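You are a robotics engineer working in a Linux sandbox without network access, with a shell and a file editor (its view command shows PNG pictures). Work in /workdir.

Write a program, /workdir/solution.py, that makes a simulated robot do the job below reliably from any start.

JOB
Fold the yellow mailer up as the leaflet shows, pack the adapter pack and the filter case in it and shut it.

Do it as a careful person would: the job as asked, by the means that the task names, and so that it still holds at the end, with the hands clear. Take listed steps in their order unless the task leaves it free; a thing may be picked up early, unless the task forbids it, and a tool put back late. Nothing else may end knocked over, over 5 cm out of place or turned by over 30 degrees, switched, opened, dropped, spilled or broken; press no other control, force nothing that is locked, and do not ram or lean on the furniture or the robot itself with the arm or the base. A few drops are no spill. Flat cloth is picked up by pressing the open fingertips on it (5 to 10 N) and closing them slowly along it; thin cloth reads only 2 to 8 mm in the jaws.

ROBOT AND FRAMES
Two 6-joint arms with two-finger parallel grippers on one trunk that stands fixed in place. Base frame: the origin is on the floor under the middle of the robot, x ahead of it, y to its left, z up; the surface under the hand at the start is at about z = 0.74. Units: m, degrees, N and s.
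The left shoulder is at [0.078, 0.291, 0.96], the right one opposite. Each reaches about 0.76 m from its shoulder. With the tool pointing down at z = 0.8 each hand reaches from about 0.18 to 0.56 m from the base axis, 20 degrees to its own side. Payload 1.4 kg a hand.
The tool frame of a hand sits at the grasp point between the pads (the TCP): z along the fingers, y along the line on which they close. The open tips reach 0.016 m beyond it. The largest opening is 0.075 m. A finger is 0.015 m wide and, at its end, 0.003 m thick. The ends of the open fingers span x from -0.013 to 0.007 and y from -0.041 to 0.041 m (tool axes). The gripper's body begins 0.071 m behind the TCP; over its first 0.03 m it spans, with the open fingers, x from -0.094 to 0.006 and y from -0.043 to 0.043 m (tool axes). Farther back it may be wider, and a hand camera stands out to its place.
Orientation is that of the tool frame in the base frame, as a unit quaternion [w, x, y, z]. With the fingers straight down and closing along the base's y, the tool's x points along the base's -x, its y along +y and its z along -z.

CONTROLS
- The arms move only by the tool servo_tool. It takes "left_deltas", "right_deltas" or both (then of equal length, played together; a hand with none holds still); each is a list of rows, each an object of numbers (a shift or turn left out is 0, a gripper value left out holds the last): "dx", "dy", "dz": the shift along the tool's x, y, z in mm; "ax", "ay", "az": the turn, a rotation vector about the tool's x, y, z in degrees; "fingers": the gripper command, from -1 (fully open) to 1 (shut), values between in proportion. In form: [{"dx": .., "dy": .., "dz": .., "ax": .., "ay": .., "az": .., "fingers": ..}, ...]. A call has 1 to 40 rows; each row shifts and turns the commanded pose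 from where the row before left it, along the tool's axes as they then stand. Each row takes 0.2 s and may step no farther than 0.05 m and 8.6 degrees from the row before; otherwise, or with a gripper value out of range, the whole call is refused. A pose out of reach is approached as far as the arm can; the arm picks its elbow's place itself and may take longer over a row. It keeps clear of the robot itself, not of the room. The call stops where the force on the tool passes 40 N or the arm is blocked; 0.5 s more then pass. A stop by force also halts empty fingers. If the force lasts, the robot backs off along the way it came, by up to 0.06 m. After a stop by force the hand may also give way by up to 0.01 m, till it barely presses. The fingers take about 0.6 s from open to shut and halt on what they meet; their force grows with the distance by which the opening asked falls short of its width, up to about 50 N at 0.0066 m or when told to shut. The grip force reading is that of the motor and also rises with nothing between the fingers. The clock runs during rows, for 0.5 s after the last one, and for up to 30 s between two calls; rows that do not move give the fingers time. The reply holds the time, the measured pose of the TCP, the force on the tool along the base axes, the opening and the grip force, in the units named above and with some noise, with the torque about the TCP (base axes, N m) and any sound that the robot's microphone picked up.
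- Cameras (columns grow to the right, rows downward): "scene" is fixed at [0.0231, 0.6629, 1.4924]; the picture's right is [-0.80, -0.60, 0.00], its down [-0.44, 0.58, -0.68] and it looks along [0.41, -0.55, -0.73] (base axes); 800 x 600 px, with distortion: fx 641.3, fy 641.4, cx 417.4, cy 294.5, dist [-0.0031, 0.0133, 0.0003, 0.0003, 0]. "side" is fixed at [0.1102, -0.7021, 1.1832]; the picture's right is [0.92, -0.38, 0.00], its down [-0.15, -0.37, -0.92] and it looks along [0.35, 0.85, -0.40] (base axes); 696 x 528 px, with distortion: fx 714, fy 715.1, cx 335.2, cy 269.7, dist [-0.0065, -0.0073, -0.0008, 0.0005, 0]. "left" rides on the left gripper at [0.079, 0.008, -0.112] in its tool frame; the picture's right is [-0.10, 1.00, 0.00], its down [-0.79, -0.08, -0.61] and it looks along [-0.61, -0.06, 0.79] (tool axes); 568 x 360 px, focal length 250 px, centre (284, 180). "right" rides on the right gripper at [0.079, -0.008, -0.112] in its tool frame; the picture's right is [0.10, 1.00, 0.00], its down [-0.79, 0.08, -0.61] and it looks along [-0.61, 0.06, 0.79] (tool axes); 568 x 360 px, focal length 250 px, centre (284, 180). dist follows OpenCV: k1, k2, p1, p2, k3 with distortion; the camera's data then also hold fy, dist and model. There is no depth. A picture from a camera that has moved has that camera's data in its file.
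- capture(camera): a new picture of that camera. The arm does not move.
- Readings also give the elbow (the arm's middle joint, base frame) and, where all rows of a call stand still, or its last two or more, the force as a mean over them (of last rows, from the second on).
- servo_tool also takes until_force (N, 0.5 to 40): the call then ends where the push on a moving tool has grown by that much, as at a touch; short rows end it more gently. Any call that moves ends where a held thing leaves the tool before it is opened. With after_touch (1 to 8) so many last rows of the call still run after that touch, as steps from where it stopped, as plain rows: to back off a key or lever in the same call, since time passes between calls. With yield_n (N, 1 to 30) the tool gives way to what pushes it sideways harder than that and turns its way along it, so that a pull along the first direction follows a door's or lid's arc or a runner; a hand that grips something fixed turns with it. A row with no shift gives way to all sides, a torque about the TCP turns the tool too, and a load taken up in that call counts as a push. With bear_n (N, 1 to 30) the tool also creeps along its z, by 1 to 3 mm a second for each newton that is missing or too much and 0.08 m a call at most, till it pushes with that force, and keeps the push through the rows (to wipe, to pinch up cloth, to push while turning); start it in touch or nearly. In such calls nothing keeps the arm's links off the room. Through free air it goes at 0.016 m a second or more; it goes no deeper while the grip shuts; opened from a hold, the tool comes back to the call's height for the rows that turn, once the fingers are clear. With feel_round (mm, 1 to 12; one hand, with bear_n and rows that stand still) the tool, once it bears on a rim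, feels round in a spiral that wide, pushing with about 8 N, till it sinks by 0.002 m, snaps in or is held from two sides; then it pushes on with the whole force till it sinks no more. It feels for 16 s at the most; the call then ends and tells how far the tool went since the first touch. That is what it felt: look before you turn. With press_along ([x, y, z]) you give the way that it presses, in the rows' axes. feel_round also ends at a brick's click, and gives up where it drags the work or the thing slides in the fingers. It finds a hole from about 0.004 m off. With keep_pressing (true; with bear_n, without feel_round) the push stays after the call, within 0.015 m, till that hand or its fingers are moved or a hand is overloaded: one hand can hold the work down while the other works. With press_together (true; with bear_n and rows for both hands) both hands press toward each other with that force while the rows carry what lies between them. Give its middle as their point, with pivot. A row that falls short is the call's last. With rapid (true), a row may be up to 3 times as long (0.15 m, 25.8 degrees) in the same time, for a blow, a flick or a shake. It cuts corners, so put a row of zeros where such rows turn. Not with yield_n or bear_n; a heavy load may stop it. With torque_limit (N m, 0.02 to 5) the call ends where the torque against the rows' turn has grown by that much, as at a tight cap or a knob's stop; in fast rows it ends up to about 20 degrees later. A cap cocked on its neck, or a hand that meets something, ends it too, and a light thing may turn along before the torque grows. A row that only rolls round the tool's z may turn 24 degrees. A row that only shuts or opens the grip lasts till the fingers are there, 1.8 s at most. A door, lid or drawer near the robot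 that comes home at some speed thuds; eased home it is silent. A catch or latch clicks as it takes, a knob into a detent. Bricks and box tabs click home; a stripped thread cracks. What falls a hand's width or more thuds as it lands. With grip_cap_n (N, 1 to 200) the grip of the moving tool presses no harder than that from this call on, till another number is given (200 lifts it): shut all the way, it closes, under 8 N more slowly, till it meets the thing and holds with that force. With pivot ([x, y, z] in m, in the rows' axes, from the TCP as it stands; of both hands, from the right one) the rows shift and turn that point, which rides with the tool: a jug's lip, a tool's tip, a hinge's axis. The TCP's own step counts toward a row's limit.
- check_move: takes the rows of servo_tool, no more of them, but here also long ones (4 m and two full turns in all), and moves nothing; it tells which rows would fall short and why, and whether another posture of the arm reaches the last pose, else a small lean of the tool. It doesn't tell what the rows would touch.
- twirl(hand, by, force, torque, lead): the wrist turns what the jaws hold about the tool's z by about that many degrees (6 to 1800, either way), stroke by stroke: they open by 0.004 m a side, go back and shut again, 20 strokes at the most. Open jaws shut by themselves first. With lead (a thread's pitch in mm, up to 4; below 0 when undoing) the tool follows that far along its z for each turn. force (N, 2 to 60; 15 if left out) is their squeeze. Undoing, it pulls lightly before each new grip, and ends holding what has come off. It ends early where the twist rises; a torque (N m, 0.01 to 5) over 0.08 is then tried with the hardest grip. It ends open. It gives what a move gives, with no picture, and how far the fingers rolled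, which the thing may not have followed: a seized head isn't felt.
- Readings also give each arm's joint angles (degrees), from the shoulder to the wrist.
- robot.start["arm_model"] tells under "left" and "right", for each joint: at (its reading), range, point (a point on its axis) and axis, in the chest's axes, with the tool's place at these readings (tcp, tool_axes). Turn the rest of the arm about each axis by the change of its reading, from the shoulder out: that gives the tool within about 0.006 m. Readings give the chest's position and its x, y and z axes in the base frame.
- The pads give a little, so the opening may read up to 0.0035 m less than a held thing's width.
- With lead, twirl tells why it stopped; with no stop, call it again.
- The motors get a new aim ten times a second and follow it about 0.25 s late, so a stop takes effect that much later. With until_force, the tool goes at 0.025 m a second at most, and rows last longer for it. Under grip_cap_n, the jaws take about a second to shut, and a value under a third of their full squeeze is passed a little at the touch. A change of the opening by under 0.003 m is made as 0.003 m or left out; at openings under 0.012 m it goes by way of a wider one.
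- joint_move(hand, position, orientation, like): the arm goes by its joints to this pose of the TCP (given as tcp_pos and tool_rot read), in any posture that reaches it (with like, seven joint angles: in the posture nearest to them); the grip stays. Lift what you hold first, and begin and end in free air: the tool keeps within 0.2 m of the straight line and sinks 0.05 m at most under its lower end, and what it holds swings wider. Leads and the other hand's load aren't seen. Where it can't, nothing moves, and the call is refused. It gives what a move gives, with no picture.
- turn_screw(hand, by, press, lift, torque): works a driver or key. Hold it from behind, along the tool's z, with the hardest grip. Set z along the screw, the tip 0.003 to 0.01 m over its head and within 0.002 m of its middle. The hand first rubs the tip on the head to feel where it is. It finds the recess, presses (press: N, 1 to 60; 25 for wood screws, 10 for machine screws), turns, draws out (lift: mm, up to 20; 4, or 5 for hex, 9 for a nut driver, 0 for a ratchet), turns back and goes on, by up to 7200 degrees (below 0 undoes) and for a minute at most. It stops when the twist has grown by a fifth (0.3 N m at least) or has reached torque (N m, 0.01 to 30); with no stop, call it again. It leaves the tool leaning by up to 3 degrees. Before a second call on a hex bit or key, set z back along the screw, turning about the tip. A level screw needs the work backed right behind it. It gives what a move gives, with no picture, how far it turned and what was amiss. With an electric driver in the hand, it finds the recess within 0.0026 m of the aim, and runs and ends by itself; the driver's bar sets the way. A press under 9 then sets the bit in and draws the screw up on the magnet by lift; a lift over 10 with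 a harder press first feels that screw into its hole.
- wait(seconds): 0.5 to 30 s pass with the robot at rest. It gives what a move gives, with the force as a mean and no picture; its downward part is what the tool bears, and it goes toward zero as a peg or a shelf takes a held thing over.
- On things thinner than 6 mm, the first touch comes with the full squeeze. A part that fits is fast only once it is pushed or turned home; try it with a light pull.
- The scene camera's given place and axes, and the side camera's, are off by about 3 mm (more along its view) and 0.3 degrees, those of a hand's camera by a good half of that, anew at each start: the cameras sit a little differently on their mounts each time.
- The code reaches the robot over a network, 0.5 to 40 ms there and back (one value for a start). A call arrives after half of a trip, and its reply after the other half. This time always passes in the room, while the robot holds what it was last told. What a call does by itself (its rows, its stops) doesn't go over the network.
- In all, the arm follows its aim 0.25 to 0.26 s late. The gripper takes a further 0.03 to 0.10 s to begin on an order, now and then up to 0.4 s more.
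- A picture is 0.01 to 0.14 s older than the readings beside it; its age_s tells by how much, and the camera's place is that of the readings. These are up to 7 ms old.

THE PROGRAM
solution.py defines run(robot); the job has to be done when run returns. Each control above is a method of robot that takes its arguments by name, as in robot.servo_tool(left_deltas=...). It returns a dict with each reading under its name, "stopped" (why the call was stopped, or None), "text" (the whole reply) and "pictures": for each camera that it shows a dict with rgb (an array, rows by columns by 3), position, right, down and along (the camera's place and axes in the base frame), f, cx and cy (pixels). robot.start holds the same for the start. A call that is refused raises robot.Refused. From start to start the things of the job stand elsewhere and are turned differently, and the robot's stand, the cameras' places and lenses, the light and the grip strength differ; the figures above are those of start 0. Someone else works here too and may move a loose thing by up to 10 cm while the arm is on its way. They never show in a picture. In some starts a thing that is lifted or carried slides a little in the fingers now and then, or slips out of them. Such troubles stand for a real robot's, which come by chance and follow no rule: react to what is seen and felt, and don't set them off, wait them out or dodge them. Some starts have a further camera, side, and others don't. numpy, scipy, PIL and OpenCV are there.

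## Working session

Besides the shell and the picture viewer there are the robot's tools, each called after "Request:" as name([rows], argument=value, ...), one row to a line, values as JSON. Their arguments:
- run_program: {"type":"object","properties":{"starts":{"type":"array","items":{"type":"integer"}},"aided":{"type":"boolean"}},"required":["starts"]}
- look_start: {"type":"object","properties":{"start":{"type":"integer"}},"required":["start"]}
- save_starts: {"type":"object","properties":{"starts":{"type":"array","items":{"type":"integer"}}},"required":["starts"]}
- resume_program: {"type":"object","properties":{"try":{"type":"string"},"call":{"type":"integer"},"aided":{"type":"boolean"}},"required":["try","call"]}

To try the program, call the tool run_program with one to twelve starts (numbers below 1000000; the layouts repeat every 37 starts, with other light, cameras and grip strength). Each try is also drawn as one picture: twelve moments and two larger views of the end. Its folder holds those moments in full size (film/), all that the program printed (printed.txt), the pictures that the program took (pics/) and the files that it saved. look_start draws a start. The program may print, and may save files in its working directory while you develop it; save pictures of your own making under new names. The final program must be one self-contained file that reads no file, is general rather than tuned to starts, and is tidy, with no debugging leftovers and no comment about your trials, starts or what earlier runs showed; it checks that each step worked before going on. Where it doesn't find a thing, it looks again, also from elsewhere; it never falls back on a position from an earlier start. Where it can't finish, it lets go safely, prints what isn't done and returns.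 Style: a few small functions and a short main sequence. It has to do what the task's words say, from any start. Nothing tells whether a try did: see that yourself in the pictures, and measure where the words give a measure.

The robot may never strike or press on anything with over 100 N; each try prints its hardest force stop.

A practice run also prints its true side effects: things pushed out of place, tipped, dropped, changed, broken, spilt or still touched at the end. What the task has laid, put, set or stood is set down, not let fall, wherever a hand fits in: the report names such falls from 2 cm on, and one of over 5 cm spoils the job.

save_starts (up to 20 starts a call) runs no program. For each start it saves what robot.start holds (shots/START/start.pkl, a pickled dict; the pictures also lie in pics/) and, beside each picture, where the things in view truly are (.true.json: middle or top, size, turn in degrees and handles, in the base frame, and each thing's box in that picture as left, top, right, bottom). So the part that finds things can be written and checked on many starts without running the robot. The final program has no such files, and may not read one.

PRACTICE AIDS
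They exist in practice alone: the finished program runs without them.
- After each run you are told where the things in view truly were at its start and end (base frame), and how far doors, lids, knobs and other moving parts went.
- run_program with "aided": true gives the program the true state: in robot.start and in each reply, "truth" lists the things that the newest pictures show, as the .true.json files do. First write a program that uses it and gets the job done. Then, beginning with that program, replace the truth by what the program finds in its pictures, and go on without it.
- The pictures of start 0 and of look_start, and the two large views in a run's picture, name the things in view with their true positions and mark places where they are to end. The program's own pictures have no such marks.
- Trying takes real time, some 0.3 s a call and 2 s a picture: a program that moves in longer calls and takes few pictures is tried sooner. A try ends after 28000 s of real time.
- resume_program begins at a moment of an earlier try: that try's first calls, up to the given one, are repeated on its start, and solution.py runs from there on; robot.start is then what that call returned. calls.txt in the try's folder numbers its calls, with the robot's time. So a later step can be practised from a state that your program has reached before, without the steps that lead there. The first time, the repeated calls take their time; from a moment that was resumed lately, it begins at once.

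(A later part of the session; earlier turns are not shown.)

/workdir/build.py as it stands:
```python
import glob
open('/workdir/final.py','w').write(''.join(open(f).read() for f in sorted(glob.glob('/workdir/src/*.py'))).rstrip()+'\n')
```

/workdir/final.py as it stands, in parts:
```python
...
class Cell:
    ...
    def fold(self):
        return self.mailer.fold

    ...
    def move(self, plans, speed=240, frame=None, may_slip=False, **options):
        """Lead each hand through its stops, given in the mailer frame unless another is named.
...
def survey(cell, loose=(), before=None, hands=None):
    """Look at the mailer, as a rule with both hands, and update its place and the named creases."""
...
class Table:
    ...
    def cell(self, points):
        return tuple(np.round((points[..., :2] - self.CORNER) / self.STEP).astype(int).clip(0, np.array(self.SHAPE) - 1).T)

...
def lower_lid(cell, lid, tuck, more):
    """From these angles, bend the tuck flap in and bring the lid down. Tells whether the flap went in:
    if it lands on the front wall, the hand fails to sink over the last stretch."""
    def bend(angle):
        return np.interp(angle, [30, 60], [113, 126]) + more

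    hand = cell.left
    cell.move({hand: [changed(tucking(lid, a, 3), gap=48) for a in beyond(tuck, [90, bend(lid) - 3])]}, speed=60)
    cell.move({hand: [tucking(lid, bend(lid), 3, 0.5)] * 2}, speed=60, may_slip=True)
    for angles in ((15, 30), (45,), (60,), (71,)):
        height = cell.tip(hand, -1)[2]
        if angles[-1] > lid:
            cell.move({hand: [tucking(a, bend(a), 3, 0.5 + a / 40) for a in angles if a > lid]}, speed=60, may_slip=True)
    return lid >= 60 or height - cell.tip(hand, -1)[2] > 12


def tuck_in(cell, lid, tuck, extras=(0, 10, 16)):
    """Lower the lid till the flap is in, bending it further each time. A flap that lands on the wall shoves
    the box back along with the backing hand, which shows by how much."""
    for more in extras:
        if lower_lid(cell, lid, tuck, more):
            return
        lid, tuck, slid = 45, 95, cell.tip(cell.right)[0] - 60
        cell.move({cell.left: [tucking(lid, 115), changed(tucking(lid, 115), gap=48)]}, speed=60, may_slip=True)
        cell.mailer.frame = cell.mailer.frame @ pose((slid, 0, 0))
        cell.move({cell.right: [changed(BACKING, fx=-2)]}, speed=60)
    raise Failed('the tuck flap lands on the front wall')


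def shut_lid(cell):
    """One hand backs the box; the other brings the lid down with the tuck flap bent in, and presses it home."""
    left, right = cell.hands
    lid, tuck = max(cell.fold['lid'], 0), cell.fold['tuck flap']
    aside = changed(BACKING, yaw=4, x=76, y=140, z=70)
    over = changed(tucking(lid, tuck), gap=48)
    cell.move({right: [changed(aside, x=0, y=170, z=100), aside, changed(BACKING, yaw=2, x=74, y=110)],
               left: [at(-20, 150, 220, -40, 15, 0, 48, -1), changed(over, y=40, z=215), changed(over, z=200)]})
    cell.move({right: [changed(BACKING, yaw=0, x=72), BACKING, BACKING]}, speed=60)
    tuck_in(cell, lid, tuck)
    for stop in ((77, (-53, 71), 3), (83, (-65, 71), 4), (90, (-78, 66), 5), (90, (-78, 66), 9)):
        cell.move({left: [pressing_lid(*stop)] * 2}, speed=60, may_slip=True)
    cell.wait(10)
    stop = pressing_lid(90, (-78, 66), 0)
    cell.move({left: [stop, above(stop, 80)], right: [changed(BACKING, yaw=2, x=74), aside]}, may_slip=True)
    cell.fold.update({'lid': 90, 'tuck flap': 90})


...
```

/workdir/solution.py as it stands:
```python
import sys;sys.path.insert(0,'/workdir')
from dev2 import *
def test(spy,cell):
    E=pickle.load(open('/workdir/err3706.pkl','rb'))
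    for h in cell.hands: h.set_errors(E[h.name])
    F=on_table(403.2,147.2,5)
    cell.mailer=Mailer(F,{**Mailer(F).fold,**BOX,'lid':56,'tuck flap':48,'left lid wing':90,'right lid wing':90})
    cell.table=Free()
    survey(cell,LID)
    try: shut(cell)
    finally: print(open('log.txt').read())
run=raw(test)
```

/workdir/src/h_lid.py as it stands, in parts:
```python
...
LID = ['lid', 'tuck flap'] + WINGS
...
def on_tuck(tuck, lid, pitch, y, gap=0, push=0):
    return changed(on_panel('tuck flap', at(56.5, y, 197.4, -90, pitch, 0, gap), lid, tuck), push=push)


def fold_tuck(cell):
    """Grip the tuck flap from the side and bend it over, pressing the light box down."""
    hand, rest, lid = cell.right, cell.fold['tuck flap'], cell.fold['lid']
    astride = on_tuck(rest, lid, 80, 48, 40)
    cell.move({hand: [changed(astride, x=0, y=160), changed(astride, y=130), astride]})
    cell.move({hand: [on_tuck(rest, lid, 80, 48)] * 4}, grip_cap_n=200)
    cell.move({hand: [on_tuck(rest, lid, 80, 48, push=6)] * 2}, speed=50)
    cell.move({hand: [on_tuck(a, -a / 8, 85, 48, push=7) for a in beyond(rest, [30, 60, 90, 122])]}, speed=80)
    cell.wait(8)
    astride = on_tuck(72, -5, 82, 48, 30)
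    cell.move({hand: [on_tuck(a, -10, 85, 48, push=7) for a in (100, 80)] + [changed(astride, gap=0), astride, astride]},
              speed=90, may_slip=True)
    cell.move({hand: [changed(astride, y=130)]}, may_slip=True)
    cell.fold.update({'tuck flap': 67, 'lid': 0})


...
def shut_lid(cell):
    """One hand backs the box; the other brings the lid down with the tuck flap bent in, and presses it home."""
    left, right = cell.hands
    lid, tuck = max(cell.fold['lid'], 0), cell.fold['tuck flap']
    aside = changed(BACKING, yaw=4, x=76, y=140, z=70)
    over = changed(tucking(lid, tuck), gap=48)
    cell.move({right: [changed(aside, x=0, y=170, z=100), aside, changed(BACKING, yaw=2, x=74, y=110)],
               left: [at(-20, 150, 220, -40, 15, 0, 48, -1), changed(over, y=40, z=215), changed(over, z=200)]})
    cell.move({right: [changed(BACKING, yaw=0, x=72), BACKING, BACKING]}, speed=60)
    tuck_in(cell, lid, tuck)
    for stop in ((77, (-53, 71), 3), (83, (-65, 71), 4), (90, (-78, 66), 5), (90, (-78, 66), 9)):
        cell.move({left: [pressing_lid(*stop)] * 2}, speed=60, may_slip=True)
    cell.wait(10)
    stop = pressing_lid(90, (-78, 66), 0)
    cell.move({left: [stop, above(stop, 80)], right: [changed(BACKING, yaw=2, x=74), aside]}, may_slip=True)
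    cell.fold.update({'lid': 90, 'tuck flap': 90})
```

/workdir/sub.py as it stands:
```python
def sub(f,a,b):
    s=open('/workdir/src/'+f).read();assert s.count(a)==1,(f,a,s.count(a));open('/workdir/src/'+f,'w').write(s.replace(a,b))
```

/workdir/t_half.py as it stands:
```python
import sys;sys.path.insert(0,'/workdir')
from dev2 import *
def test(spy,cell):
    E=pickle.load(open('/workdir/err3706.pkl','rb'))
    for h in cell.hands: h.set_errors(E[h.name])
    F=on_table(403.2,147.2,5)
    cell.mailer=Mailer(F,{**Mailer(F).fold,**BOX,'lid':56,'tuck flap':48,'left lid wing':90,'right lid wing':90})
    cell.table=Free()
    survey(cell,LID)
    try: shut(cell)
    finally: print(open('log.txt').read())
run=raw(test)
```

Request:
resume_program(try="122_start3706", call=299, aided=true)

```text
start 3706: the program ran to its end; ended at 726 s after 48 calls; force stops 0; side effects: none; picture: runs/130_start3706/film.png
truly, at the start (base frame, m): yellow mailer middle [0.401, 0.219, 0.741], turned -87.0 degrees; adapter pack middle [0.326, -0.053, 0.753], turned 76.0 degrees; yellow mailer inside top [0.405, 0.219, 0.743], turned -87.0 degrees; filter case middle [0.414, -0.075, 0.752], turned 76.0 degrees; yellow mailer front wall middle [0.314, 0.214, 0.741], turned to 0.0 degrees (shut 90.0, open 0.0); yellow mailer left front ear middle [0.309, 0.324, 0.741], turned to -0.0 degrees (shut 90.0, open 0.0); yellow mailer left outer wall middle [0.394, 0.338, 0.741], turned to -0.0 degrees (shut 90.0, open 0.0); yellow mailer right front ear middle [0.321, 0.105, 0.741], turned to -0.0 degrees (shut 90.0, open 0.0); yellow mailer left wall top middle [0.392, 0.372, 0.741], turned to 0.0 degrees (shut 90.0, open 0.0); yellow mailer right outer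 wall middle [0.407, 0.1, 0.741], turned to -0.0 degrees (shut 90.0, open 0.0); yellow mailer left inner wall middle [0.391, 0.405, 0.741], turned to 0.0 degrees (shut 90.0, open 0.0); yellow mailer back wall middle [0.488, 0.224, 0.741], turned to -0.0 degrees (shut 90.0, open 0.0); yellow mailer left back ear middle [0.48, 0.334, 0.741], turned to 0.0 degrees (shut 90.0, open 0.0); yellow mailer right wall top middle [0.409, 0.067, 0.741], turned to 0.0 degrees (shut 90.0, open 0.0); yellow mailer right back ear middle [0.492, 0.114, 0.741], turned to 0.0 degrees (shut 90.0, open 0.0); yellow mailer right inner wall middle [0.411, 0.033, 0.741], turned to 0.0 degrees (shut 90.0, open 0.0)
truly, at the end (base frame, m): yellow mailer middle [0.434, 0.148, 0.741], turned -99.0 degrees; adapter pack middle [0.434, 0.186, 0.752], turned 81.0 degrees; yellow mailer inside top [0.438, 0.148, 0.743], turned -99.0 degrees; filter case middle [0.426, 0.108, 0.751], turned 83.0 degrees; yellow mailer right lid wing middle [0.419, 0.073, 0.816], turned to 90.7 degrees (shut 90.0, open 0.0); yellow mailer right wall top middle [0.421, 0.064, 0.803], turned to 83.3 degrees (shut 90.0, open 0.0); yellow mailer left lid wing middle [0.443, 0.225, 0.816], turned to 89.2 degrees (shut 90.0, open 0.0); yellow mailer left wall top middle [0.448, 0.232, 0.803], turned to 83.3 degrees (shut 90.0, open 0.0); yellow mailer tuck flap middle [0.375, 0.158, 0.856], turned to 53.4 degrees (shut 90.0, open 0.0); yellow mailer right outer wall middle [0.42, 0.061, 0.772], turned to 89.6 degrees (shut 90.0, open 0.0); yellow mailer right inner wall middle [0.421, 0.068, 0.773], turned to 96.0 degrees (shut 90.0, open 0.0); goods tray middle [0.37, -0.064, 0.746], turned 76.0 degrees; yellow mailer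 left outer wall middle [0.449, 0.236, 0.772], turned to 89.6 degrees (shut 90.0, open 0.0); yellow mailer right back ear middle [0.451, 0.059, 0.77], turned to 89.5 degrees (shut 90.0, open 0.0); yellow mailer lid middle [0.444, 0.147, 0.834], turned to 54.1 degrees (shut 90.0, open 0.0); yellow mailer front wall middle [0.379, 0.157, 0.772], turned to 91.0 degrees (shut 90.0, open 0.0)
truly, parts that move: yellow mailer front wall turns from 90 (shut) to 0 (open) degrees: 0 at the start, 0 to 91.3 on the way, 91 at the end; yellow mailer left front ear turns from 90 (shut) to 0 (open) degrees: -0 at the start, -0 to -0 on the way, -0 at the end; yellow mailer left outer wall turns from 90 (shut) to 0 (open) degrees: -0 at the start, -0 to 89.6 on the way, 89.6 at the end; yellow mailer right front ear turns from 90 (shut) to 0 (open) degrees: -0 at the start, -0 to -0 on the way, -0 at the end; yellow mailer left wall top turns from 90 (shut) to 0 (open) degrees: 0 at the start, 0 to 83.3 on the way, 83.3 at the end; yellow mailer right outer wall turns from 90 (shut) to 0 (open) degrees: -0 at the start, -0 to 89.6 on the way, 89.6 at the end; yellow mailer left inner wall turns from 90 (shut) to 0 (open) degrees: 0 at the start, 0 to 96.3 on the way, 96 at the end; yellow mailer back wall turns from 90 (shut) to 0 (open) degrees: -0 at the start, -0 to 91.3 on the way, 91.2 at the end
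d:1455 L[-25,-38,99][-7,7,-6]w30F[0,0,1]  M=(428,151,-2,0,0) ada=(423,188,752,89,0) fil=(425,112,751,90,0) 
23 lower_lid:1459 L[-28,-38,93][-5,5,-5]w30F[-5,2,2]  lid=69 tf=92 
24 lower_lid:1459 L[-30,-37,76][-6,6,-4]w33F[-4,1,4]  bw=91 lid=76 tf=87 M=(429,151,-2,0,0) ada=(424,188,752,89,0) 
25 shut_lid:1487 L[-40,-40,73][4,4,2]w33F[-2,1,2]  lid=80 tf=66 M=(425,150,-3,0,0) ada=(421,187,752,88,0) fil=(421,111,751,89,0) 
26 shut_lid:1487 L[-45,-40,70][5,3,1]w43F[-2,1,2]  lid=84 M=(424,149,-3,0,0) ada=(420,187,752,88,0) fil=(420,110,751,89,0) 
27 shut_lid:1487 L[-48,-38,67][7,4,5]w55F[-5,1,14]  lid=86 tf=48 
28 shut_lid:1487 L[-48,-38,66][11,2,6]w55F[-1,-1,18]  lid=87 tf=44 
29 shut_lid:1488 wait tf=38 
30 shut_lid:1490 L[-47,-41,144][3,3,-1]w55F[-1,0,-2] R[78,138,70][2,-2,0]w0F[6,2,-2]  lid=54 tf=53 ada=(420,186,752,87,0) fil=(419,110,751,89,0) 
31 survey:766 L[-55,171,169][0,1,-1]w0F[-1,0,0] R[-55,167,170][0,-3,0]w0F[1,3,0]   
32 survey:767 capture  
33 survey:767 capture  
  seen 0.51 0.93 [424.2 147.6  -3.6] [ 0.2 -1.4 -0.6] lid=57/54 tf=47/53 llw=1/89 rlw=-8/91
ACT shut the lid 3
34 shut_lid:1482 L[-45,-40,211][0,1,-3]w48F[-2,2,-1] R[74,107,48][0,-3,2]w0F[-8,-2,3]   
35 shut_lid:1484 R[62,58,47][0,-2,1]w0F[-2,-2,3]   
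36 lower_lid:1454 L[-19,-38,105][-9,6,-7]w48F[-7,2,1]  bw=90 lid=65 tf=96 M=(436,149,-7,1,0) ada=(434,187,752,84,0) fil=(430,109,751,86,0) 
37 lower_lid:1455 L[-25,-39,101][-7,5,-5]w29F[-3,0,3]  tf=92 M=(440,150,-8,0,0) ada=(439,187,752,83,0) fil=(433,110,751,85,0) 
38 lower_lid:1459 L[-27,-40,94][-5,3,-3]w29F[-1,-1,4]  lid=68 
39 lower_lid:1459 L[-30,-39,75][-7,4,-6]w33F[-3,0,5]  lid=78 tf=85 
40 shut_lid:1487 L[-42,-41,72][3,3,1]w32F[-2,1,2]  bw=91 lid=81 tf=66 M=(435,149,-9,0,0) ada=(435,186,752,82,0) fil=(427,109,751,84,0) 
41 shut_lid:1487 L[-46,-41,70][5,2,1]w42F[-3,2,1]  lid=84 tf=65 
42 shut_lid:1487 L[-49,-39,67][6,4,5]w54F[-3,1,14]  lid=86 tf=47 
43 shut_lid:1487 L[-50,-39,66][9,2,7]w54F[0,-1,17]  lid=87 tf=44 
44 shut_lid:1488 wait tf=39 
45 shut_lid:1490 L[-49,-41,143][2,3,-2]w54F[4,-3,0] R[76,138,70][0,-2,0]w0F[7,2,-4]  lid=54 tf=53 M=(434,148,-9,0,0) ada=(434,186,752,81,0) fil=(426,108,751,83,0) 
46 survey:766 L[-67,167,168][-1,1,-2]w0F[2,0,1] R[-44,171,170][0,-2,0]w0F[0,0,-1]   
47 survey:767 capture  
48 survey:767 capture  
  seen 0.58 0.94 [434.6 146.8  -9.6] [ 0.6 -1.2 -0.6] lid=57/54 tf=46/53 llw=90/89 rlw=92/91
shut the lid x3

ENDED Failed('could not shut the lid') ['test:10', 'shut:1563', 'achieve:97', 'achieve:1511']
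```

```bash
cd /workdir && python - <<'EOF'
from sub import sub
sub('h_lid.py','''    cell.move({hand: [on_tuck(rest, lid, 80, 48, push=6)] * 2}, speed=50)
''','''    raising = [on_tuck(rest, a, 80, 48) for a in np.arange(lid, 15, -10)]
    cell.move({hand: raising + [on_tuck(rest, min(lid, 10), 80, 48, push=6)] * 2}, speed=50)
''')
sub('h_lid.py','''"""Grip the tuck flap from the side and bend it over, pressing the light box down."""''',
'''"""Grip the tuck flap from the side, raise the lid if it is down, and bend the flap over, pressing the light box down."""''')
sub('h_lid.py','''    left, right = cell.hands
    lid, tuck = max(''','''    if cell.fold['lid'] > 40:
        before = dict(cell.fold)
        fold_tuck(cell)
        survey(cell, LID, before)
    left, right = cell.hands
    lid, tuck = max(''')
EOF
python build.py; cp t_half.py solution.py
```

```text
(no output)
```

Request:
resume_program(try="122_start3706", call=299, aided=true)

```text
start 3706: the program ran to its end; ended at 836 s after 76 calls; force stops 0; side effects: none; picture: runs/131_start3706/film.png
truly, at the start (base frame, m): yellow mailer middle [0.401, 0.219, 0.741], turned -87.0 degrees; adapter pack middle [0.326, -0.053, 0.753], turned 76.0 degrees; yellow mailer inside top [0.405, 0.219, 0.743], turned -87.0 degrees; filter case middle [0.414, -0.075, 0.752], turned 76.0 degrees; yellow mailer front wall middle [0.314, 0.214, 0.741], turned to 0.0 degrees (shut 90.0, open 0.0); yellow mailer left front ear middle [0.309, 0.324, 0.741], turned to -0.0 degrees (shut 90.0, open 0.0); yellow mailer left outer wall middle [0.394, 0.338, 0.741], turned to -0.0 degrees (shut 90.0, open 0.0); yellow mailer right front ear middle [0.321, 0.105, 0.741], turned to -0.0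 degrees (shut 90.0, open 0.0); yellow mailer left wall top middle [0.392, 0.372, 0.741], turned to 0.0 degrees (shut 90.0, open 0.0); yellow mailer right outer wall middle [0.407, 0.1, 0.741], turned to -0.0 degrees (shut 90.0, open 0.0); yellow mailer left inner wall middle [0.391, 0.405, 0.741], turned to 0.0 degrees (shut 90.0, open 0.0); yellow mailer back wall middle [0.488, 0.224, 0.741], turned to -0.0 degrees (shut 90.0, open 0.0); yellow mailer left back ear middle [0.48, 0.334, 0.741], turned to 0.0 degrees (shut 90.0, open 0.0); yellow mailer right wall top middle [0.409, 0.067, 0.741], turned to 0.0 degrees (shut 90.0, open 0.0); yellow mailer right back ear middle [0.492, 0.114, 0.741], turned to 0.0 degrees (shut 90.0, open 0.0); yellow mailer right inner wall middle [0.411, 0.033, 0.741], turned to 0.0 degrees (shut 90.0, open 0.0)
truly, at the end (base frame, m): yellow mailer middle [0.46, -0.077, 0.753], turned -161.0 degrees; adapter pack middle [0.515, -0.078, 0.761], turned 19.0 degrees; yellow mailer inside top [0.462, -0.081, 0.755], turned -161.0 degrees; filter case middle [0.455, -0.107, 0.767], turned 19.0 degrees; yellow mailer tuck flap middle [0.451, -0.012, 0.89], turned to -5.4 degrees (shut 90.0, open 0.0); yellow mailer right lid wing middle [0.391, -0.092, 0.834], turned to 90.4 degrees (shut 90.0, open 0.0); yellow mailer right wall top middle [0.383, -0.098, 0.822], turned to 83.3 degrees (shut 90.0, open 0.0); yellow mailer lid middle [0.469, -0.079, 0.847], turned to 54.3 degrees (shut 90.0, open 0.0); yellow mailer right inner wall middle [0.385, -0.1, 0.792], turned to 96.0 degrees (shut 90.0, open 0.0); yellow mailer right outer wall middle [0.378, -0.102, 0.791], turned to 89.6 degrees (shut 90.0, open 0.0); yellow mailer front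 wall middle [0.444, -0.021, 0.779], turned to 90.6 degrees (shut 90.0, open 0.0); yellow mailer back wall middle [0.48, -0.127, 0.788], turned to 90.3 degrees (shut 90.0, open 0.0); yellow mailer left lid wing middle [0.537, -0.043, 0.821], turned to 88.9 degrees (shut 90.0, open 0.0); goods tray middle [0.364, -0.104, 0.746], turned 62.0 degrees; yellow mailer left wall top middle [0.544, -0.044, 0.807], turned to 83.4 degrees (shut 90.0, open 0.0); yellow mailer left inner wall middle [0.539, -0.048, 0.778], turned to 95.9 degrees (shut 90.0, open 0.0)
truly, parts that move: yellow mailer front wall turns from 90 (shut) to 0 (open) degrees: 0 at the start, 0 to 91.3 on the way, 90.6 at the end; yellow mailer left front ear turns from 90 (shut) to 0 (open) degrees: -0 at the start, -0 to 89.5 on the way, 89.5 at the end; yellow mailer left outer wall turns from 90 (shut) to 0 (open) degrees: -0 at the start, -0 to 89.6 on the way, 89.6 at the end; yellow mailer right front ear turns from 90 (shut) to 0 (open) degrees: -0 at the start, -0 to 89.5 on the way, 89.5 at the end; yellow mailer left wall top turns from 90 (shut) to 0 (open) degrees: 0 at the start, 0 to 83.4 on the way, 83.4 at the end; yellow mailer right outer wall turns from 90 (shut) to 0 (open) degrees: -0 at the start, -0 to 89.6 on the way, 89.6 at the end; yellow mailer left inner wall turns from 90 (shut) to 0 (open) degrees: 0 at the start, 0 to 96.1 on the way, 95.9 at the end; yellow mailer back wall turns from 90 (shut) to 0 (open) degrees: -0 at the start, -0 to 91.3 on the way, 90.3 at the end
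hut_lid:1495 L[-46,-43,143][4,2,-2]w55F[-8,7,-3] R[73,137,73][-3,-3,3]w0F[11,0,-2]  lid=54 tf=53 M=(483,40,6,0,0) ada=(496,92,752,96,0) fil=(511,22,751,96,0) 
53 survey:766 L[-55,265,170][0,0,0]w0F[3,-1,1] R[-81,71,172][1,-3,2]w0F[1,2,1]   
54 survey:767 capture  
55 survey:767 capture  
  seen 0.60 0.94 [482.5  37.7   5.3] [-0.5 -2.3 -0.7] lid=56/54 tf=51/53 llw=93/89 rlw=93/90
ACT shut the lid 3
56 fold_tuck:1394 R[-60,45,117][-2,-3,1]w41F[-1,-1,3]   
57 fold_tuck:1395 R[-61,44,120][-2,-4,3]w2F[0,0,2]  lid=58 tf=42 M=(489,33,5,7,4) ada=(503,86,755,95,4) fil=(517,20,759,95,4) 
58 fold_tuck:1397 R[10,47,176][0,-3,10]w2F[-2,0,2]  bw=90 lid=42 tf=37 M=(489,35,1,22,20) ada=(509,86,765,91,20) fil=(518,19,764,91,20) 
59 fold_tuck:1398 R[57,47,146][-1,-1,3]w2F[-3,0,3]  lid=54 tf=89 M=(507,39,6,38,43) ada=(522,92,774,96,43) fil=(535,26,768,96,43) 
60 fold_tuck:1399 wait  
61 fold_tuck:1401 R[42,47,181][0,-1,0]w30F[2,0,-2]  lid=33 tf=52 M=(507,35,8,14,14) ada=(521,88,761,98,14) fil=(538,23,758,98,14) 
62 fold_tuck:1403 R[43,131,180][0,1,-2]w30F[0,1,-3]  lid=29 tf=47 M=(519,-40,25,5,4) ada=(516,15,755,115,4) fil=(551,-43,754,115,4) 
63 survey:766 L[-101,248,169][0,1,-1]w0F[-2,1,-1] R[-100,96,171][0,3,1]w2F[1,0,0]  lid=54 tf=-51 M=(467,-80,-76,18,5) ada=(520,-87,773,14,5) fil=(458,-110,767,14,5) goo=(364,-104,746,62,0) 
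64 survey:767 capture  
65 survey:767 capture  
  seen 0.12 0.77 [472.  -90.  101.6] [  5.  -10.  177.6] lid=4/54 tf=57/-51 llw=9/89 rlw=93/90
66 survey:766 L[-114,208,150][1,1,0]w75F[-2,0,-1] R[-116,52,151][0,-1,1]w75F[-1,-1,1]  lid=56 tf=-5 lfe=90 M=(460,-78,-71,12,7) ada=(515,-78,761,19,7) fil=(455,-107,767,19,7) 
67 survey:767 capture  
68 survey:767 capture  
  seen 0.12 0.75 [470.  -90.2 101.5] [ 10.  -12.2 172.5] lid=-5/56 tf=65/-5 llw=95/89 rlw=122/90
69 survey:766 L[-101,247,270][0,0,0]w0F[0,0,-2] R[-102,90,272][-1,-3,2]w0F[-2,-2,-2]  lid=54 M=(460,-77,-71,12,7) 
70 survey:767 capture  
71 survey:767 capture  
  seen 0.26 0.94 [465.7 -78.1 -69.9] [ 5.7 -1.1  1.1] lid=54/54 tf=2/-5 llw=87/89 rlw=81/90
72 back_off:680 L[-101,246,270][0,0,0]w20F[2,1,0]   
73 back_off:680 R[-102,88,273][0,-2,1]w20F[-1,-2,-1]   
74 survey:766 L[-102,247,171][-1,0,1]w0F[-1,-1,1] R[-102,90,173][-1,-4,3]w0F[0,0,2]   
75 survey:767 capture  
76 survey:767 capture  
  seen 0.30 0.91 [470.  -82.3 -68.1] [10.  -5.3  2.9] lid=46/54 tf=22/-5 llw=84/89 rlw=-17/90
shut the lid x3

ENDED Failed('could not shut the lid') ['test:10', 'shut:1568', 'achieve:97', 'achieve:1516']
```

```bash
cd /workdir && head -32 runs/131_start3706/log.txt | cut -c1-190
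```

```text
1 survey:766 L[-55,171,169][0,1,-1]w0F[-1,0,0] R[-55,169,171][0,-1,1]w0F[-1,-1,0]  fw=91 lid=54 tf=53 low=90 lwt=83 liw=96 llw=89 row=90 rwt=83 riw=96 rlw=91 M=(403,149,5,0,0) ada=(394,184,7
2 survey:767 capture bw=91 
3 survey:767 capture  
  seen 0.60 0.94 [402.7 147.8   5.1] [-0.3 -1.2  0.1] lid=56/54 tf=54/53 llw=0/89 rlw=-1/91
ACT shut the lid 1
4 fold_tuck:1394 R[-58,47,118][0,-1,2]w39F[0,0,4]   
5 fold_tuck:1395 R[-59,45,122][-1,-3,7]w2F[-1,0,2]  lid=62 tf=41 M=(414,133,3,14,9) ada=(406,174,759,96,9) fil=(416,102,769,99,9) 
6 fold_tuck:1397 R[8,47,174][-1,-5,16]w2F[-1,0,0]  bw=90 lid=38 tf=37 M=(419,143,0,16,12) ada=(415,184,766,92,12) fil=(421,110,768,96,12) 
7 fold_tuck:1398 R[57,47,144][-1,-2,7]w2F[-4,-2,3]  lid=58 tf=82 M=(442,153,4,35,38) ada=(460,199,773,94,38) fil=(472,126,768,94,38) 
8 fold_tuck:1399 wait M=(442,154,4,35,38) ada=(460,200,773,94,38) fil=(472,127,768,94,38) 
9 fold_tuck:1401 R[42,47,180][-1,-1,-2]w30F[1,1,0]  lid=31 tf=49 M=(434,150,3,10,10) ada=(453,196,758,93,10) fil=(464,122,756,93,10) 
10 fold_tuck:1403 R[42,129,177][-1,-1,-4]w30F[1,1,0]  lid=29 tf=47 M=(437,79,19,4,4) ada=(440,127,755,110,4) fil=(472,60,754,110,4) goo=(369,-74,746,73,0) 
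11 survey:766 L[-54,171,169][1,1,-1]w0F[0,0,1] R[-56,168,171][-1,-2,1]w0F[1,2,0]  lid=43 tf=53 M=(422,84,10,0,0) ada=(433,131,752,100,0) fil=(453,59,751,100,0) goo=(368,-75,746,73,0) 
12 survey:767 capture  
13 survey:767 capture rfe=90 
  seen 0.52 0.88 [422.2  82.    9.2] [ 0.2 -2.  -0.8] lid=43/43 tf=55/53 llw=93/89 rlw=94/91
14 shut_lid:1487 L[-26,-40,210][1,2,-1]w48F[-3,5,-2] R[74,108,49][0,-2,3]w0F[-2,0,0]   
15 shut_lid:1489 R[63,59,48][1,-1,2]w0F[2,0,-1]   
16 lower_lid:1455 L[-12,-37,124][-7,5,-5]w48F[-6,3,3]  lid=55 tf=97 M=(428,87,8,2,1) ada=(440,133,753,98,1) fil=(458,61,752,98,1) 
17 lower_lid:1456 L[-18,-36,118][-5,8,-5]w30F[-2,-2,1]  lid=57 tf=99 M=(431,89,6,2,2) ada=(445,135,753,96,2) fil=(460,62,752,96,2) 
18 lower_lid:1460 L[-21,-36,114][-5,6,-5]w30F[-6,5,1]  lid=59 tf=96 fil=(461,62,752,96,2) 
19 lower_lid:1460 L[-30,-36,90][-7,6,-7]w30F[-5,-1,6]  lid=71 tf=91 M=(433,88,7,0,0) ada=(446,134,752,97,0) fil=(463,62,751,97,0) 
20 lower_lid:1460 L[-31,-38,73][-7,4,-6]w33F[-5,1,5]  bw=91 lid=78 tf=85 M=(436,88,7,0,0) ada=(449,135,752,97,0) fil=(466,62,751,97,0) 
21 shut_lid:1492 L[-39,-41,71][4,2,-1]w33F[-2,3,2]  lid=82 tf=66 M=(433,87,6,0,0) ada=(446,133,752,96,0) fil=(462,60,751,96,0) 
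22 shut_lid:1492 L[-44,-41,69][5,1,1]w43F[-2,2,4]  lid=85 tf=62 M=(432,87,6,0,0) ada=(445,133,752,96,0) fil=(461,59,751,96,0) 
23 shut_lid:1492 L[-46,-40,67][9,1,6]w55F[-4,2,13]  lid=86 tf=48 
24 shut_lid:1492 L[-46,-39,66][12,-1,8]w55F[0,-1,18]  lid=87 tf=42 
25 shut_lid:1493 wait tf=38 
26 shut_lid:1495 L[-48,-42,139][3,3,-5]w55F[6,-4,-1] R[76,139,72][0,-1,2]w0F[-11,0,2]  lid=54 tf=53 M=(430,86,5,0,0) ada=(444,132,752,95,0) fil=(459,59,751,95,0) 
27 survey:766 L[-48,198,171][2,0,1]w0F[2,-1,1] R[-52,141,170][-1,-1,0]w0F[1,1,0]   
28 survey:767 capture  
29 survey:767 capture  
```

```bash
cd /workdir && python - <<'EOF'
from sub import sub
sub('h_lid.py','''    raising = [on_tuck(rest, a, 80, 48) for a in np.arange(lid, 15, -10)]
    cell.move({hand: raising + [on_tuck(rest, min(lid, 10), 80, 48, push=6)] * 2}, speed=50)
''','''    cell.move({hand: [on_tuck(rest, lid, 80, 48, push=6)] * 2}, speed=50)
''')
sub('h_lid.py','''"""Grip the tuck flap from the side, raise the lid if it is down, and bend the flap over, pressing the light box down."""''',
'''"""Grip the tuck flap from the side and bend it over, pressing the light box down."""''')
sub('h_lid.py','''    if cell.fold['lid'] > 40:
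        before = dict(cell.fold)
        fold_tuck(cell)
        survey(cell, LID, before)
''','')
sub('h_lid.py','''    return lid >= 60 or height''','''    return height''')
sub('h_lid.py','''    tuck_in(cell, lid, tuck)
''','''    if lid < 62:
        tuck_in(cell, lid, tuck)
''')
sub('h_lid.py','''def tuck_in(cell, lid, tuck, extras=(0, 10, 16)):''','''def tuck_in(cell, lid, tuck):''')
sub('h_lid.py','''for more in extras:''','''for more in (0, 10, 16):''')
EOF
python build.py; diff -r old/src_122 src; cp final.py solution.py; python -m pyflakes solution.py 2>/dev/null; python -c "import solution"
```

```text
diff -r old/src_122/c_arms.py src/c_arms.py
92c92,93
<     """One arm: what it was last told, and how its true poses differ from its readings."""
---
>     """One arm: what it was last told, how many readings that knowledge is worth, and how its true poses
>     differ from its readings."""
99a101
>         self.trust = np.inf
211c213
<                 hand.told = hand.reading(self.reply)
---
>                 hand.told, hand.trust = hand.reading(self.reply), 0.3
219a222,223
>             if hand.name in shortfalls:
>                 hand.trust = 0.3
242c246
<         so its reading also shows whether the track of its orders has been lost."""
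---
>         so its reading also mends the track of its orders, which a stop or a shortfall leaves in doubt."""
245,246c249,251
<         if abs(unshift(inv(hand.told) @ picture.reading)).max() > 5:
<             hand.told = picture.reading
---
>         off = unshift(inv(hand.told) @ picture.reading)
>         hand.trust = 1 if abs(off).max() > 5 else hand.trust + 1
>         hand.told = hand.told @ shift(off / hand.trust)
diff -r old/src_122/h_lid.py src/h_lid.py
4a5
> BACKING = at(62, 60, 46, -4, 0, -55)
74a76,104
> def lower_lid(cell, lid, tuck, more):
>     """From these angles, bend the tuck flap in and bring the lid down. Tells whether the flap went in:
>     if it lands on the front wall, the hand fails to sink over the last stretch."""
>     def bend(angle):
>         return np.interp(angle, [30, 60], [113, 126]) + more
> 
>     hand = cell.left
>     cell.move({hand: [changed(tucking(lid, a, 3), gap=48) for a in beyond(tuck, [90, bend(lid) - 3])]}, speed=60)
>     cell.move({hand: [tucking(lid, bend(lid), 3, 0.5)] * 2}, speed=60, may_slip=True)
>     for angles in ((15, 30), (45,), (60,), (71,)):
>         height = cell.tip(hand, -1)[2]
>         if angles[-1] > lid:
>             cell.move({hand: [tucking(a, bend(a), 3, 0.5 + a / 40) for a in angles if a > lid]}, speed=60, may_slip=True)
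>     return height - cell.tip(hand, -1)[2] > 12
> 
> 
> def tuck_in(cell, lid, tuck):
>     """Lower the lid till the flap is in, bending it further each time. A flap that lands on the wall shoves
>     the box back along with the backing hand, which shows by how much."""
>     for more in (0, 10, 16):
>         if lower_lid(cell, lid, tuck, more):
>             return
>         lid, tuck, slid = 45, 95, cell.tip(cell.right)[0] - 60
>         cell.move({cell.left: [tucking(lid, 115), changed(tucking(lid, 115), gap=48)]}, speed=60, may_slip=True)
>         cell.mailer.frame = cell.mailer.frame @ pose((slid, 0, 0))
>         cell.move({cell.right: [changed(BACKING, fx=-2)]}, speed=60)
>     raise Failed('the tuck flap lands on the front wall')
> 
> 
78,79c108,109
<     lid, tuck, backing = max(cell.fold['lid'], 0), cell.fold['tuck flap'], at(65, 60, 46, -4, 0, -55)
<     aside = changed(backing, yaw=4, x=76, y=140, z=70)
---
>     lid, tuck = max(cell.fold['lid'], 0), cell.fold['tuck flap']
>     aside = changed(BACKING, yaw=4, x=76, y=140, z=70)
81c111
<     cell.move({right: [changed(aside, x=0, y=170, z=100), aside, changed(backing, yaw=2, x=74, y=110)],
---
>     cell.move({right: [changed(aside, x=0, y=170, z=100), aside, changed(BACKING, yaw=2, x=74, y=110)],
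83,89c113,115
<     cell.move({right: [changed(backing, yaw=0, x=72), backing, backing]}, speed=60)
<     cell.move({left: [changed(tucking(lid, a, 3), gap=48) for a in beyond(tuck, [90, 110])]}, speed=60)
<     cell.move({left: [tucking(lid, 113, 3, 0.5)] * 2}, speed=60, may_slip=True)
<     for angles in ((15, 30), (45,), (60,), (71,)):
<         if angles[-1] > lid:
<             cell.move({left: [tucking(a, np.interp(a, [30, 60], [113, 123]), 3, 0.5 + a / 40) for a in angles if a > lid]},
<                       speed=60, may_slip=True)
---
>     cell.move({right: [changed(BACKING, yaw=0, x=72), BACKING, BACKING]}, speed=60)
>     if lid < 62:
>         tuck_in(cell, lid, tuck)
94c120
<     cell.move({left: [stop, above(stop, 80)], right: [changed(backing, yaw=2, x=74), aside]}, may_slip=True)
---
>     cell.move({left: [stop, above(stop, 80)], right: [changed(BACKING, yaw=2, x=74), aside]}, may_slip=True)
```

Request:
run_program(starts=[3711,3712,3713,3714,3715,3716,3717,3718,3719,3720,3721,3722])

```text
start 3711: the program ran to its end; ended at 614 s after 302 calls; force stops 0; side effects: none; picture: runs/132_start3711/film.png
truly, at the start (base frame, m): yellow mailer middle [0.353, 0.088, 0.741], turned -95.0 degrees; adapter pack middle [0.471, -0.262, 0.753], turned 155.0 degrees; yellow mailer inside top [0.357, 0.088, 0.743], turned -95.0 degrees; filter case middle [0.509, -0.18, 0.752], turned 155.0 degrees; yellow mailer front wall middle [0.267, 0.095, 0.741], turned to 0.0 degrees (shut 90.0, open 0.0); yellow mailer right front ear middle [0.259, -0.014, 0.741], turned to -0.0 degrees (shut 90.0, open 0.0); yellow mailer right outer wall middle [0.343, -0.031, 0.741], turned to -0.0 degrees (shut 90.0, open 0.0); yellow mailer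 left front ear middle [0.277, 0.205, 0.741], turned to -0.0 degrees (shut 90.0, open 0.0); yellow mailer right wall top middle [0.34, -0.064, 0.741], turned to 0.0 degrees (shut 90.0, open 0.0); yellow mailer left outer wall middle [0.363, 0.207, 0.741], turned to -0.0 degrees (shut 90.0, open 0.0); yellow mailer back wall middle [0.44, 0.081, 0.741], turned to -0.0 degrees (shut 90.0, open 0.0); yellow mailer right inner wall middle [0.338, -0.098, 0.741], turned to 0.0 degrees (shut 90.0, open 0.0); yellow mailer right back ear middle [0.429, -0.029, 0.741], turned to 0.0 degrees (shut 90.0, open 0.0); yellow mailer left wall top middle [0.366, 0.24, 0.741], turned to 0.0 degrees (shut 90.0, open 0.0); yellow mailer left back ear middle [0.448, 0.19, 0.741], turned to 0.0 degrees (shut 90.0, open 0.0); yellow mailer left inner wall middle [0.369, 0.273, 0.741], turned to 0.0 degrees (shut 90.0, open 0.0)
truly, at the end (base frame, m): yellow mailer middle [0.398, 0.149, 0.741], turned -79.0 degrees; adapter pack middle [0.386, 0.184, 0.752], turned 102.0 degrees; yellow mailer inside top [0.402, 0.15, 0.743], turned -79.0 degrees; filter case middle [0.4, 0.116, 0.751], turned 103.0 degrees; yellow mailer right wall top middle [0.414, 0.066, 0.803], turned to 83.0 degrees (shut 90.0, open 0.0); yellow mailer left wall top middle [0.382, 0.233, 0.803], turned to 83.5 degrees (shut 90.0, open 0.0); yellow mailer right front ear middle [0.383, 0.06, 0.771], turned to 89.5 degrees (shut 90.0, open 0.0); yellow mailer right outer wall middle [0.415, 0.063, 0.772], turned to 89.6 degrees (shut 90.0, open 0.0); yellow mailer right lid wing middle [0.413, 0.074, 0.778], turned to 90.3 degrees (shut 90.0, open 0.0); yellow mailer left front ear middle [0.35, 0.227, 0.771],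 turned to 89.5 degrees (shut 90.0, open 0.0); yellow mailer right inner wall middle [0.413, 0.07, 0.773], turned to 96.3 degrees (shut 90.0, open 0.0); yellow mailer left outer wall middle [0.381, 0.236, 0.772], turned to 89.6 degrees (shut 90.0, open 0.0); yellow mailer left lid wing middle [0.384, 0.226, 0.778], turned to 89.0 degrees (shut 90.0, open 0.0); yellow mailer left inner wall middle [0.382, 0.229, 0.773], turned to 95.8 degrees (shut 90.0, open 0.0); yellow mailer right back ear middle [0.444, 0.072, 0.77], turned to 89.5 degrees (shut 90.0, open 0.0); yellow mailer left back ear middle [0.412, 0.239, 0.77], turned to 89.5 degrees (shut 90.0, open 0.0)
truly, parts that move: yellow mailer front wall turns from 90 (shut) to 0 (open) degrees: 0 at the start, 0 to 141.3 on the way, 89.1 at the end; yellow mailer right front ear turns from 90 (shut) to 0 (open) degrees: -0 at the start, -13.4 to 145.5 on the way, 89.5 at the end; yellow mailer right outer wall turns from 90 (shut) to 0 (open) degrees: -0 at the start, -0.3 to 90.4 on the way, 89.6 at the end; yellow mailer left front ear turns from 90 (shut) to 0 (open) degrees: -0 at the start, -13.4 to 142.3 on the way, 89.5 at the end; yellow mailer right wall top turns from 90 (shut) to 0 (open) degrees: 0 at the start, -0.6 to 99.3 on the way, 83 at the end; yellow mailer left outer wall turns from 90 (shut) to 0 (open) degrees: -0 at the start, -0.1 to 90.4 on the way, 89.6 at the end; yellow mailer back wall turns from 90 (shut) to 0 (open) degrees: -0 at the start, -1 to 155.8 on the way, 91.3 at the end; yellow mailer right inner wall turns from 90 (shut) to 0 (open) degrees: 0 at the start, 0 to 103 on the way, 96.3 at the end
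The mailer is folded, packed and shut.

start 3712: the program ran to its end; ended at 617 s after 300 calls; force stops 0; side effects: none; picture: runs/132_start3712/film.png
truly, at the start (base frame, m): yellow mailer middle [0.411, 0.013, 0.741], turned -83.0 degrees; adapter pack middle [0.29, -0.295, 0.753], turned 73.0 degrees; yellow mailer inside top [0.415, 0.013, 0.743], turned -83.0 degrees; filter case middle [0.376, -0.321, 0.752], turned 73.0 degrees; goods tray middle [0.333, -0.308, 0.746], turned 73.0 degrees; yellow mailer right front ear middle [0.339, -0.107, 0.741], turned to -0.0 degrees (shut 90.0, open 0.0); yellow mailer right inner wall middle [0.433, -0.172, 0.741], turned to 0.0 degrees (shut 90.0, open 0.0); yellow mailer right wall top middle [0.429, -0.139, 0.741], turned to 0.0 degrees (shut 90.0, open 0.0); yellow mailer right outer wall middle [0.425, -0.105, 0.741], turned to -0.0 degrees (shut 90.0, open 0.0); yellow mailer left inner wall middle [0.388, 0.198, 0.741], turned to 0.0 degrees (shut 90.0, open 0.0); yellow mailer left wall top middle [0.392, 0.164, 0.741], turned to 0.0 degrees (shut 90.0, open 0.0); yellow mailer front wall middle [0.325, 0.002, 0.741], turned to 0.0 degrees (shut 90.0, open 0.0); yellow mailer right back ear middle [0.509, -0.086, 0.741], turned to 0.0 degrees (shut 90.0, open 0.0); yellow mailer left outer wall middle [0.396, 0.131, 0.741], turned to -0.0 degrees (shut 90.0, open 0.0); yellow mailer left front ear middle [0.312, 0.111, 0.741], turned to -0.0 degrees (shut 90.0, open 0.0); yellow mailer left back ear middle [0.482, 0.132, 0.741], turned to 0.0 degrees (shut 90.0, open 0.0)
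truly, at the end (base frame, m): yellow mailer middle [0.405, 0.143, 0.741], turned -82.0 degrees; adapter pack middle [0.396, 0.182, 0.752], turned 99.0 degrees; yellow mailer inside top [0.409, 0.144, 0.743], turned -82.0 degrees; filter case middle [0.409, 0.108, 0.751], turned 99.0 degrees; yellow mailer right wall top middle [0.417, 0.059, 0.803], turned to 83.2 degrees (shut 90.0, open 0.0); yellow mailer left wall top middle [0.392, 0.228, 0.803], turned to 83.5 degrees (shut 90.0, open 0.0); yellow mailer right front ear middle [0.385, 0.054, 0.771], turned to 89.5 degrees (shut 90.0, open 0.0); yellow mailer left front ear middle [0.361, 0.223, 0.771], turned to 89.5 degrees (shut 90.0, open 0.0); yellow mailer right outer wall middle [0.418, 0.056, 0.772], turned to 89.6 degrees (shut 90.0, open 0.0); yellow mailer right lid wing middle [0.416, 0.068, 0.778], turned to 93.3 degrees (shut 90.0, open 0.0); yellow mailer right inner wall middle [0.416, 0.063, 0.773], turned to 96.1 degrees (shut 90.0, open 0.0); yellow mailer left outer wall middle [0.392, 0.231, 0.772], turned to 89.6 degrees (shut 90.0, open 0.0); yellow mailer left lid wing middle [0.394, 0.219, 0.778], turned to 90.4 degrees (shut 90.0, open 0.0); yellow mailer left inner wall middle [0.393, 0.224, 0.773], turned to 95.8 degrees (shut 90.0, open 0.0); yellow mailer right back ear middle [0.448, 0.064, 0.77], turned to 89.5 degrees (shut 90.0, open 0.0); yellow mailer left back ear middle [0.423, 0.232, 0.77], turned to 89.5 degrees (shut 90.0, open 0.0)
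truly, parts that move: yellow mailer right front ear turns from 90 (shut) to 0 (open) degrees: -0 at the start, -11.1 to 143.9 on the way, 89.5 at the end; yellow mailer right inner wall turns from 90 (shut) to 0 (open) degrees: 0 at the start, 0 to 104.9 on the way, 96.1 at the end; yellow mailer right wall top turns from 90 (shut) to 0 (open) degrees: 0 at the start, -0.5 to 99.2 on the way, 83.2 at the end; yellow mailer right outer wall turns from 90 (shut) to 0 (open) degrees: -0 at the start, -0.1 to 90.4 on the way, 89.6 at the end; yellow mailer left inner wall turns from 90 (shut) to 0 (open) degrees: 0 at the start, -0.1 to 109.6 on the way, 95.8 at the end; yellow mailer left wall top turns from 90 (shut) to 0 (open) degrees: 0 at the start, -0.4 to 98.7 on the way, 83.5 at the end; yellow mailer front wall turns from 90 (shut) to 0 (open) degrees: 0 at the start, 0 to 140.2 on the way, 89.2 at the end; yellow mailer right back ear turns from 90 (shut) to 0 (open) degrees: 0 at the start, -51.9 to 138.8 on the way, 89.5 at the end
The mailer is folded, packed and shut.

start 3713: the program ran to its end; ended at 621 s after 305 calls; force stops 0; side effects: none; picture: runs/132_start3713/film.png
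truly, at the start (base frame, m): yellow mailer middle [0.33, 0.175, 0.741], turned -123.0 degrees; adapter pack middle [0.526, -0.135, 0.753], turned -90.0 degrees; yellow mailer inside top [0.333, 0.173, 0.743], turned -123.0 degrees; filter case middle [0.436, -0.136, 0.752], turned -90.0 degrees; yellow mailer right outer wall middle [0.264, 0.076, 0.741], turned to -0.0 degrees (shut 90.0, open 0.0); yellow mailer front wall middle [0.257, 0.223, 0.741], turned to 0.0 degrees (shut 90.0, open 0.0); yellow mailer right front ear middle [0.198, 0.131, 0.741], turned to -0.0 degrees (shut 90.0, open 0.0); yellow mailer back wall middle [0.402, 0.127, 0.741], turned to -0.0 degrees (shut 90.0, open 0.0); yellow mailer right wall top middle [0.245, 0.048, 0.741], turned to 0.0 degrees (shut 90.0, open 0.0); yellow mailer right back ear middle [0.341, 0.036, 0.741], turned to 0.0 degrees (shut 90.0, open 0.0); yellow mailer right inner wall middle [0.227, 0.02, 0.741], turned to 0.0 degrees (shut 90.0, open 0.0); yellow mailer left outer wall middle [0.395, 0.275, 0.741], turned to -0.0 degrees (shut 90.0, open 0.0); yellow mailer left front ear middle [0.319, 0.314, 0.741], turned to -0.0 degrees (shut 90.0, open 0.0); yellow mailer left back ear middle [0.462, 0.22, 0.741], turned to 0.0 degrees (shut 90.0, open 0.0); yellow mailer lid middle [0.474, 0.08, 0.741], turned to -0.0 degrees (shut 90.0, open 0.0); yellow mailer left wall top middle [0.414, 0.303, 0.741], turned to 0.0 degrees (shut 90.0, open 0.0)
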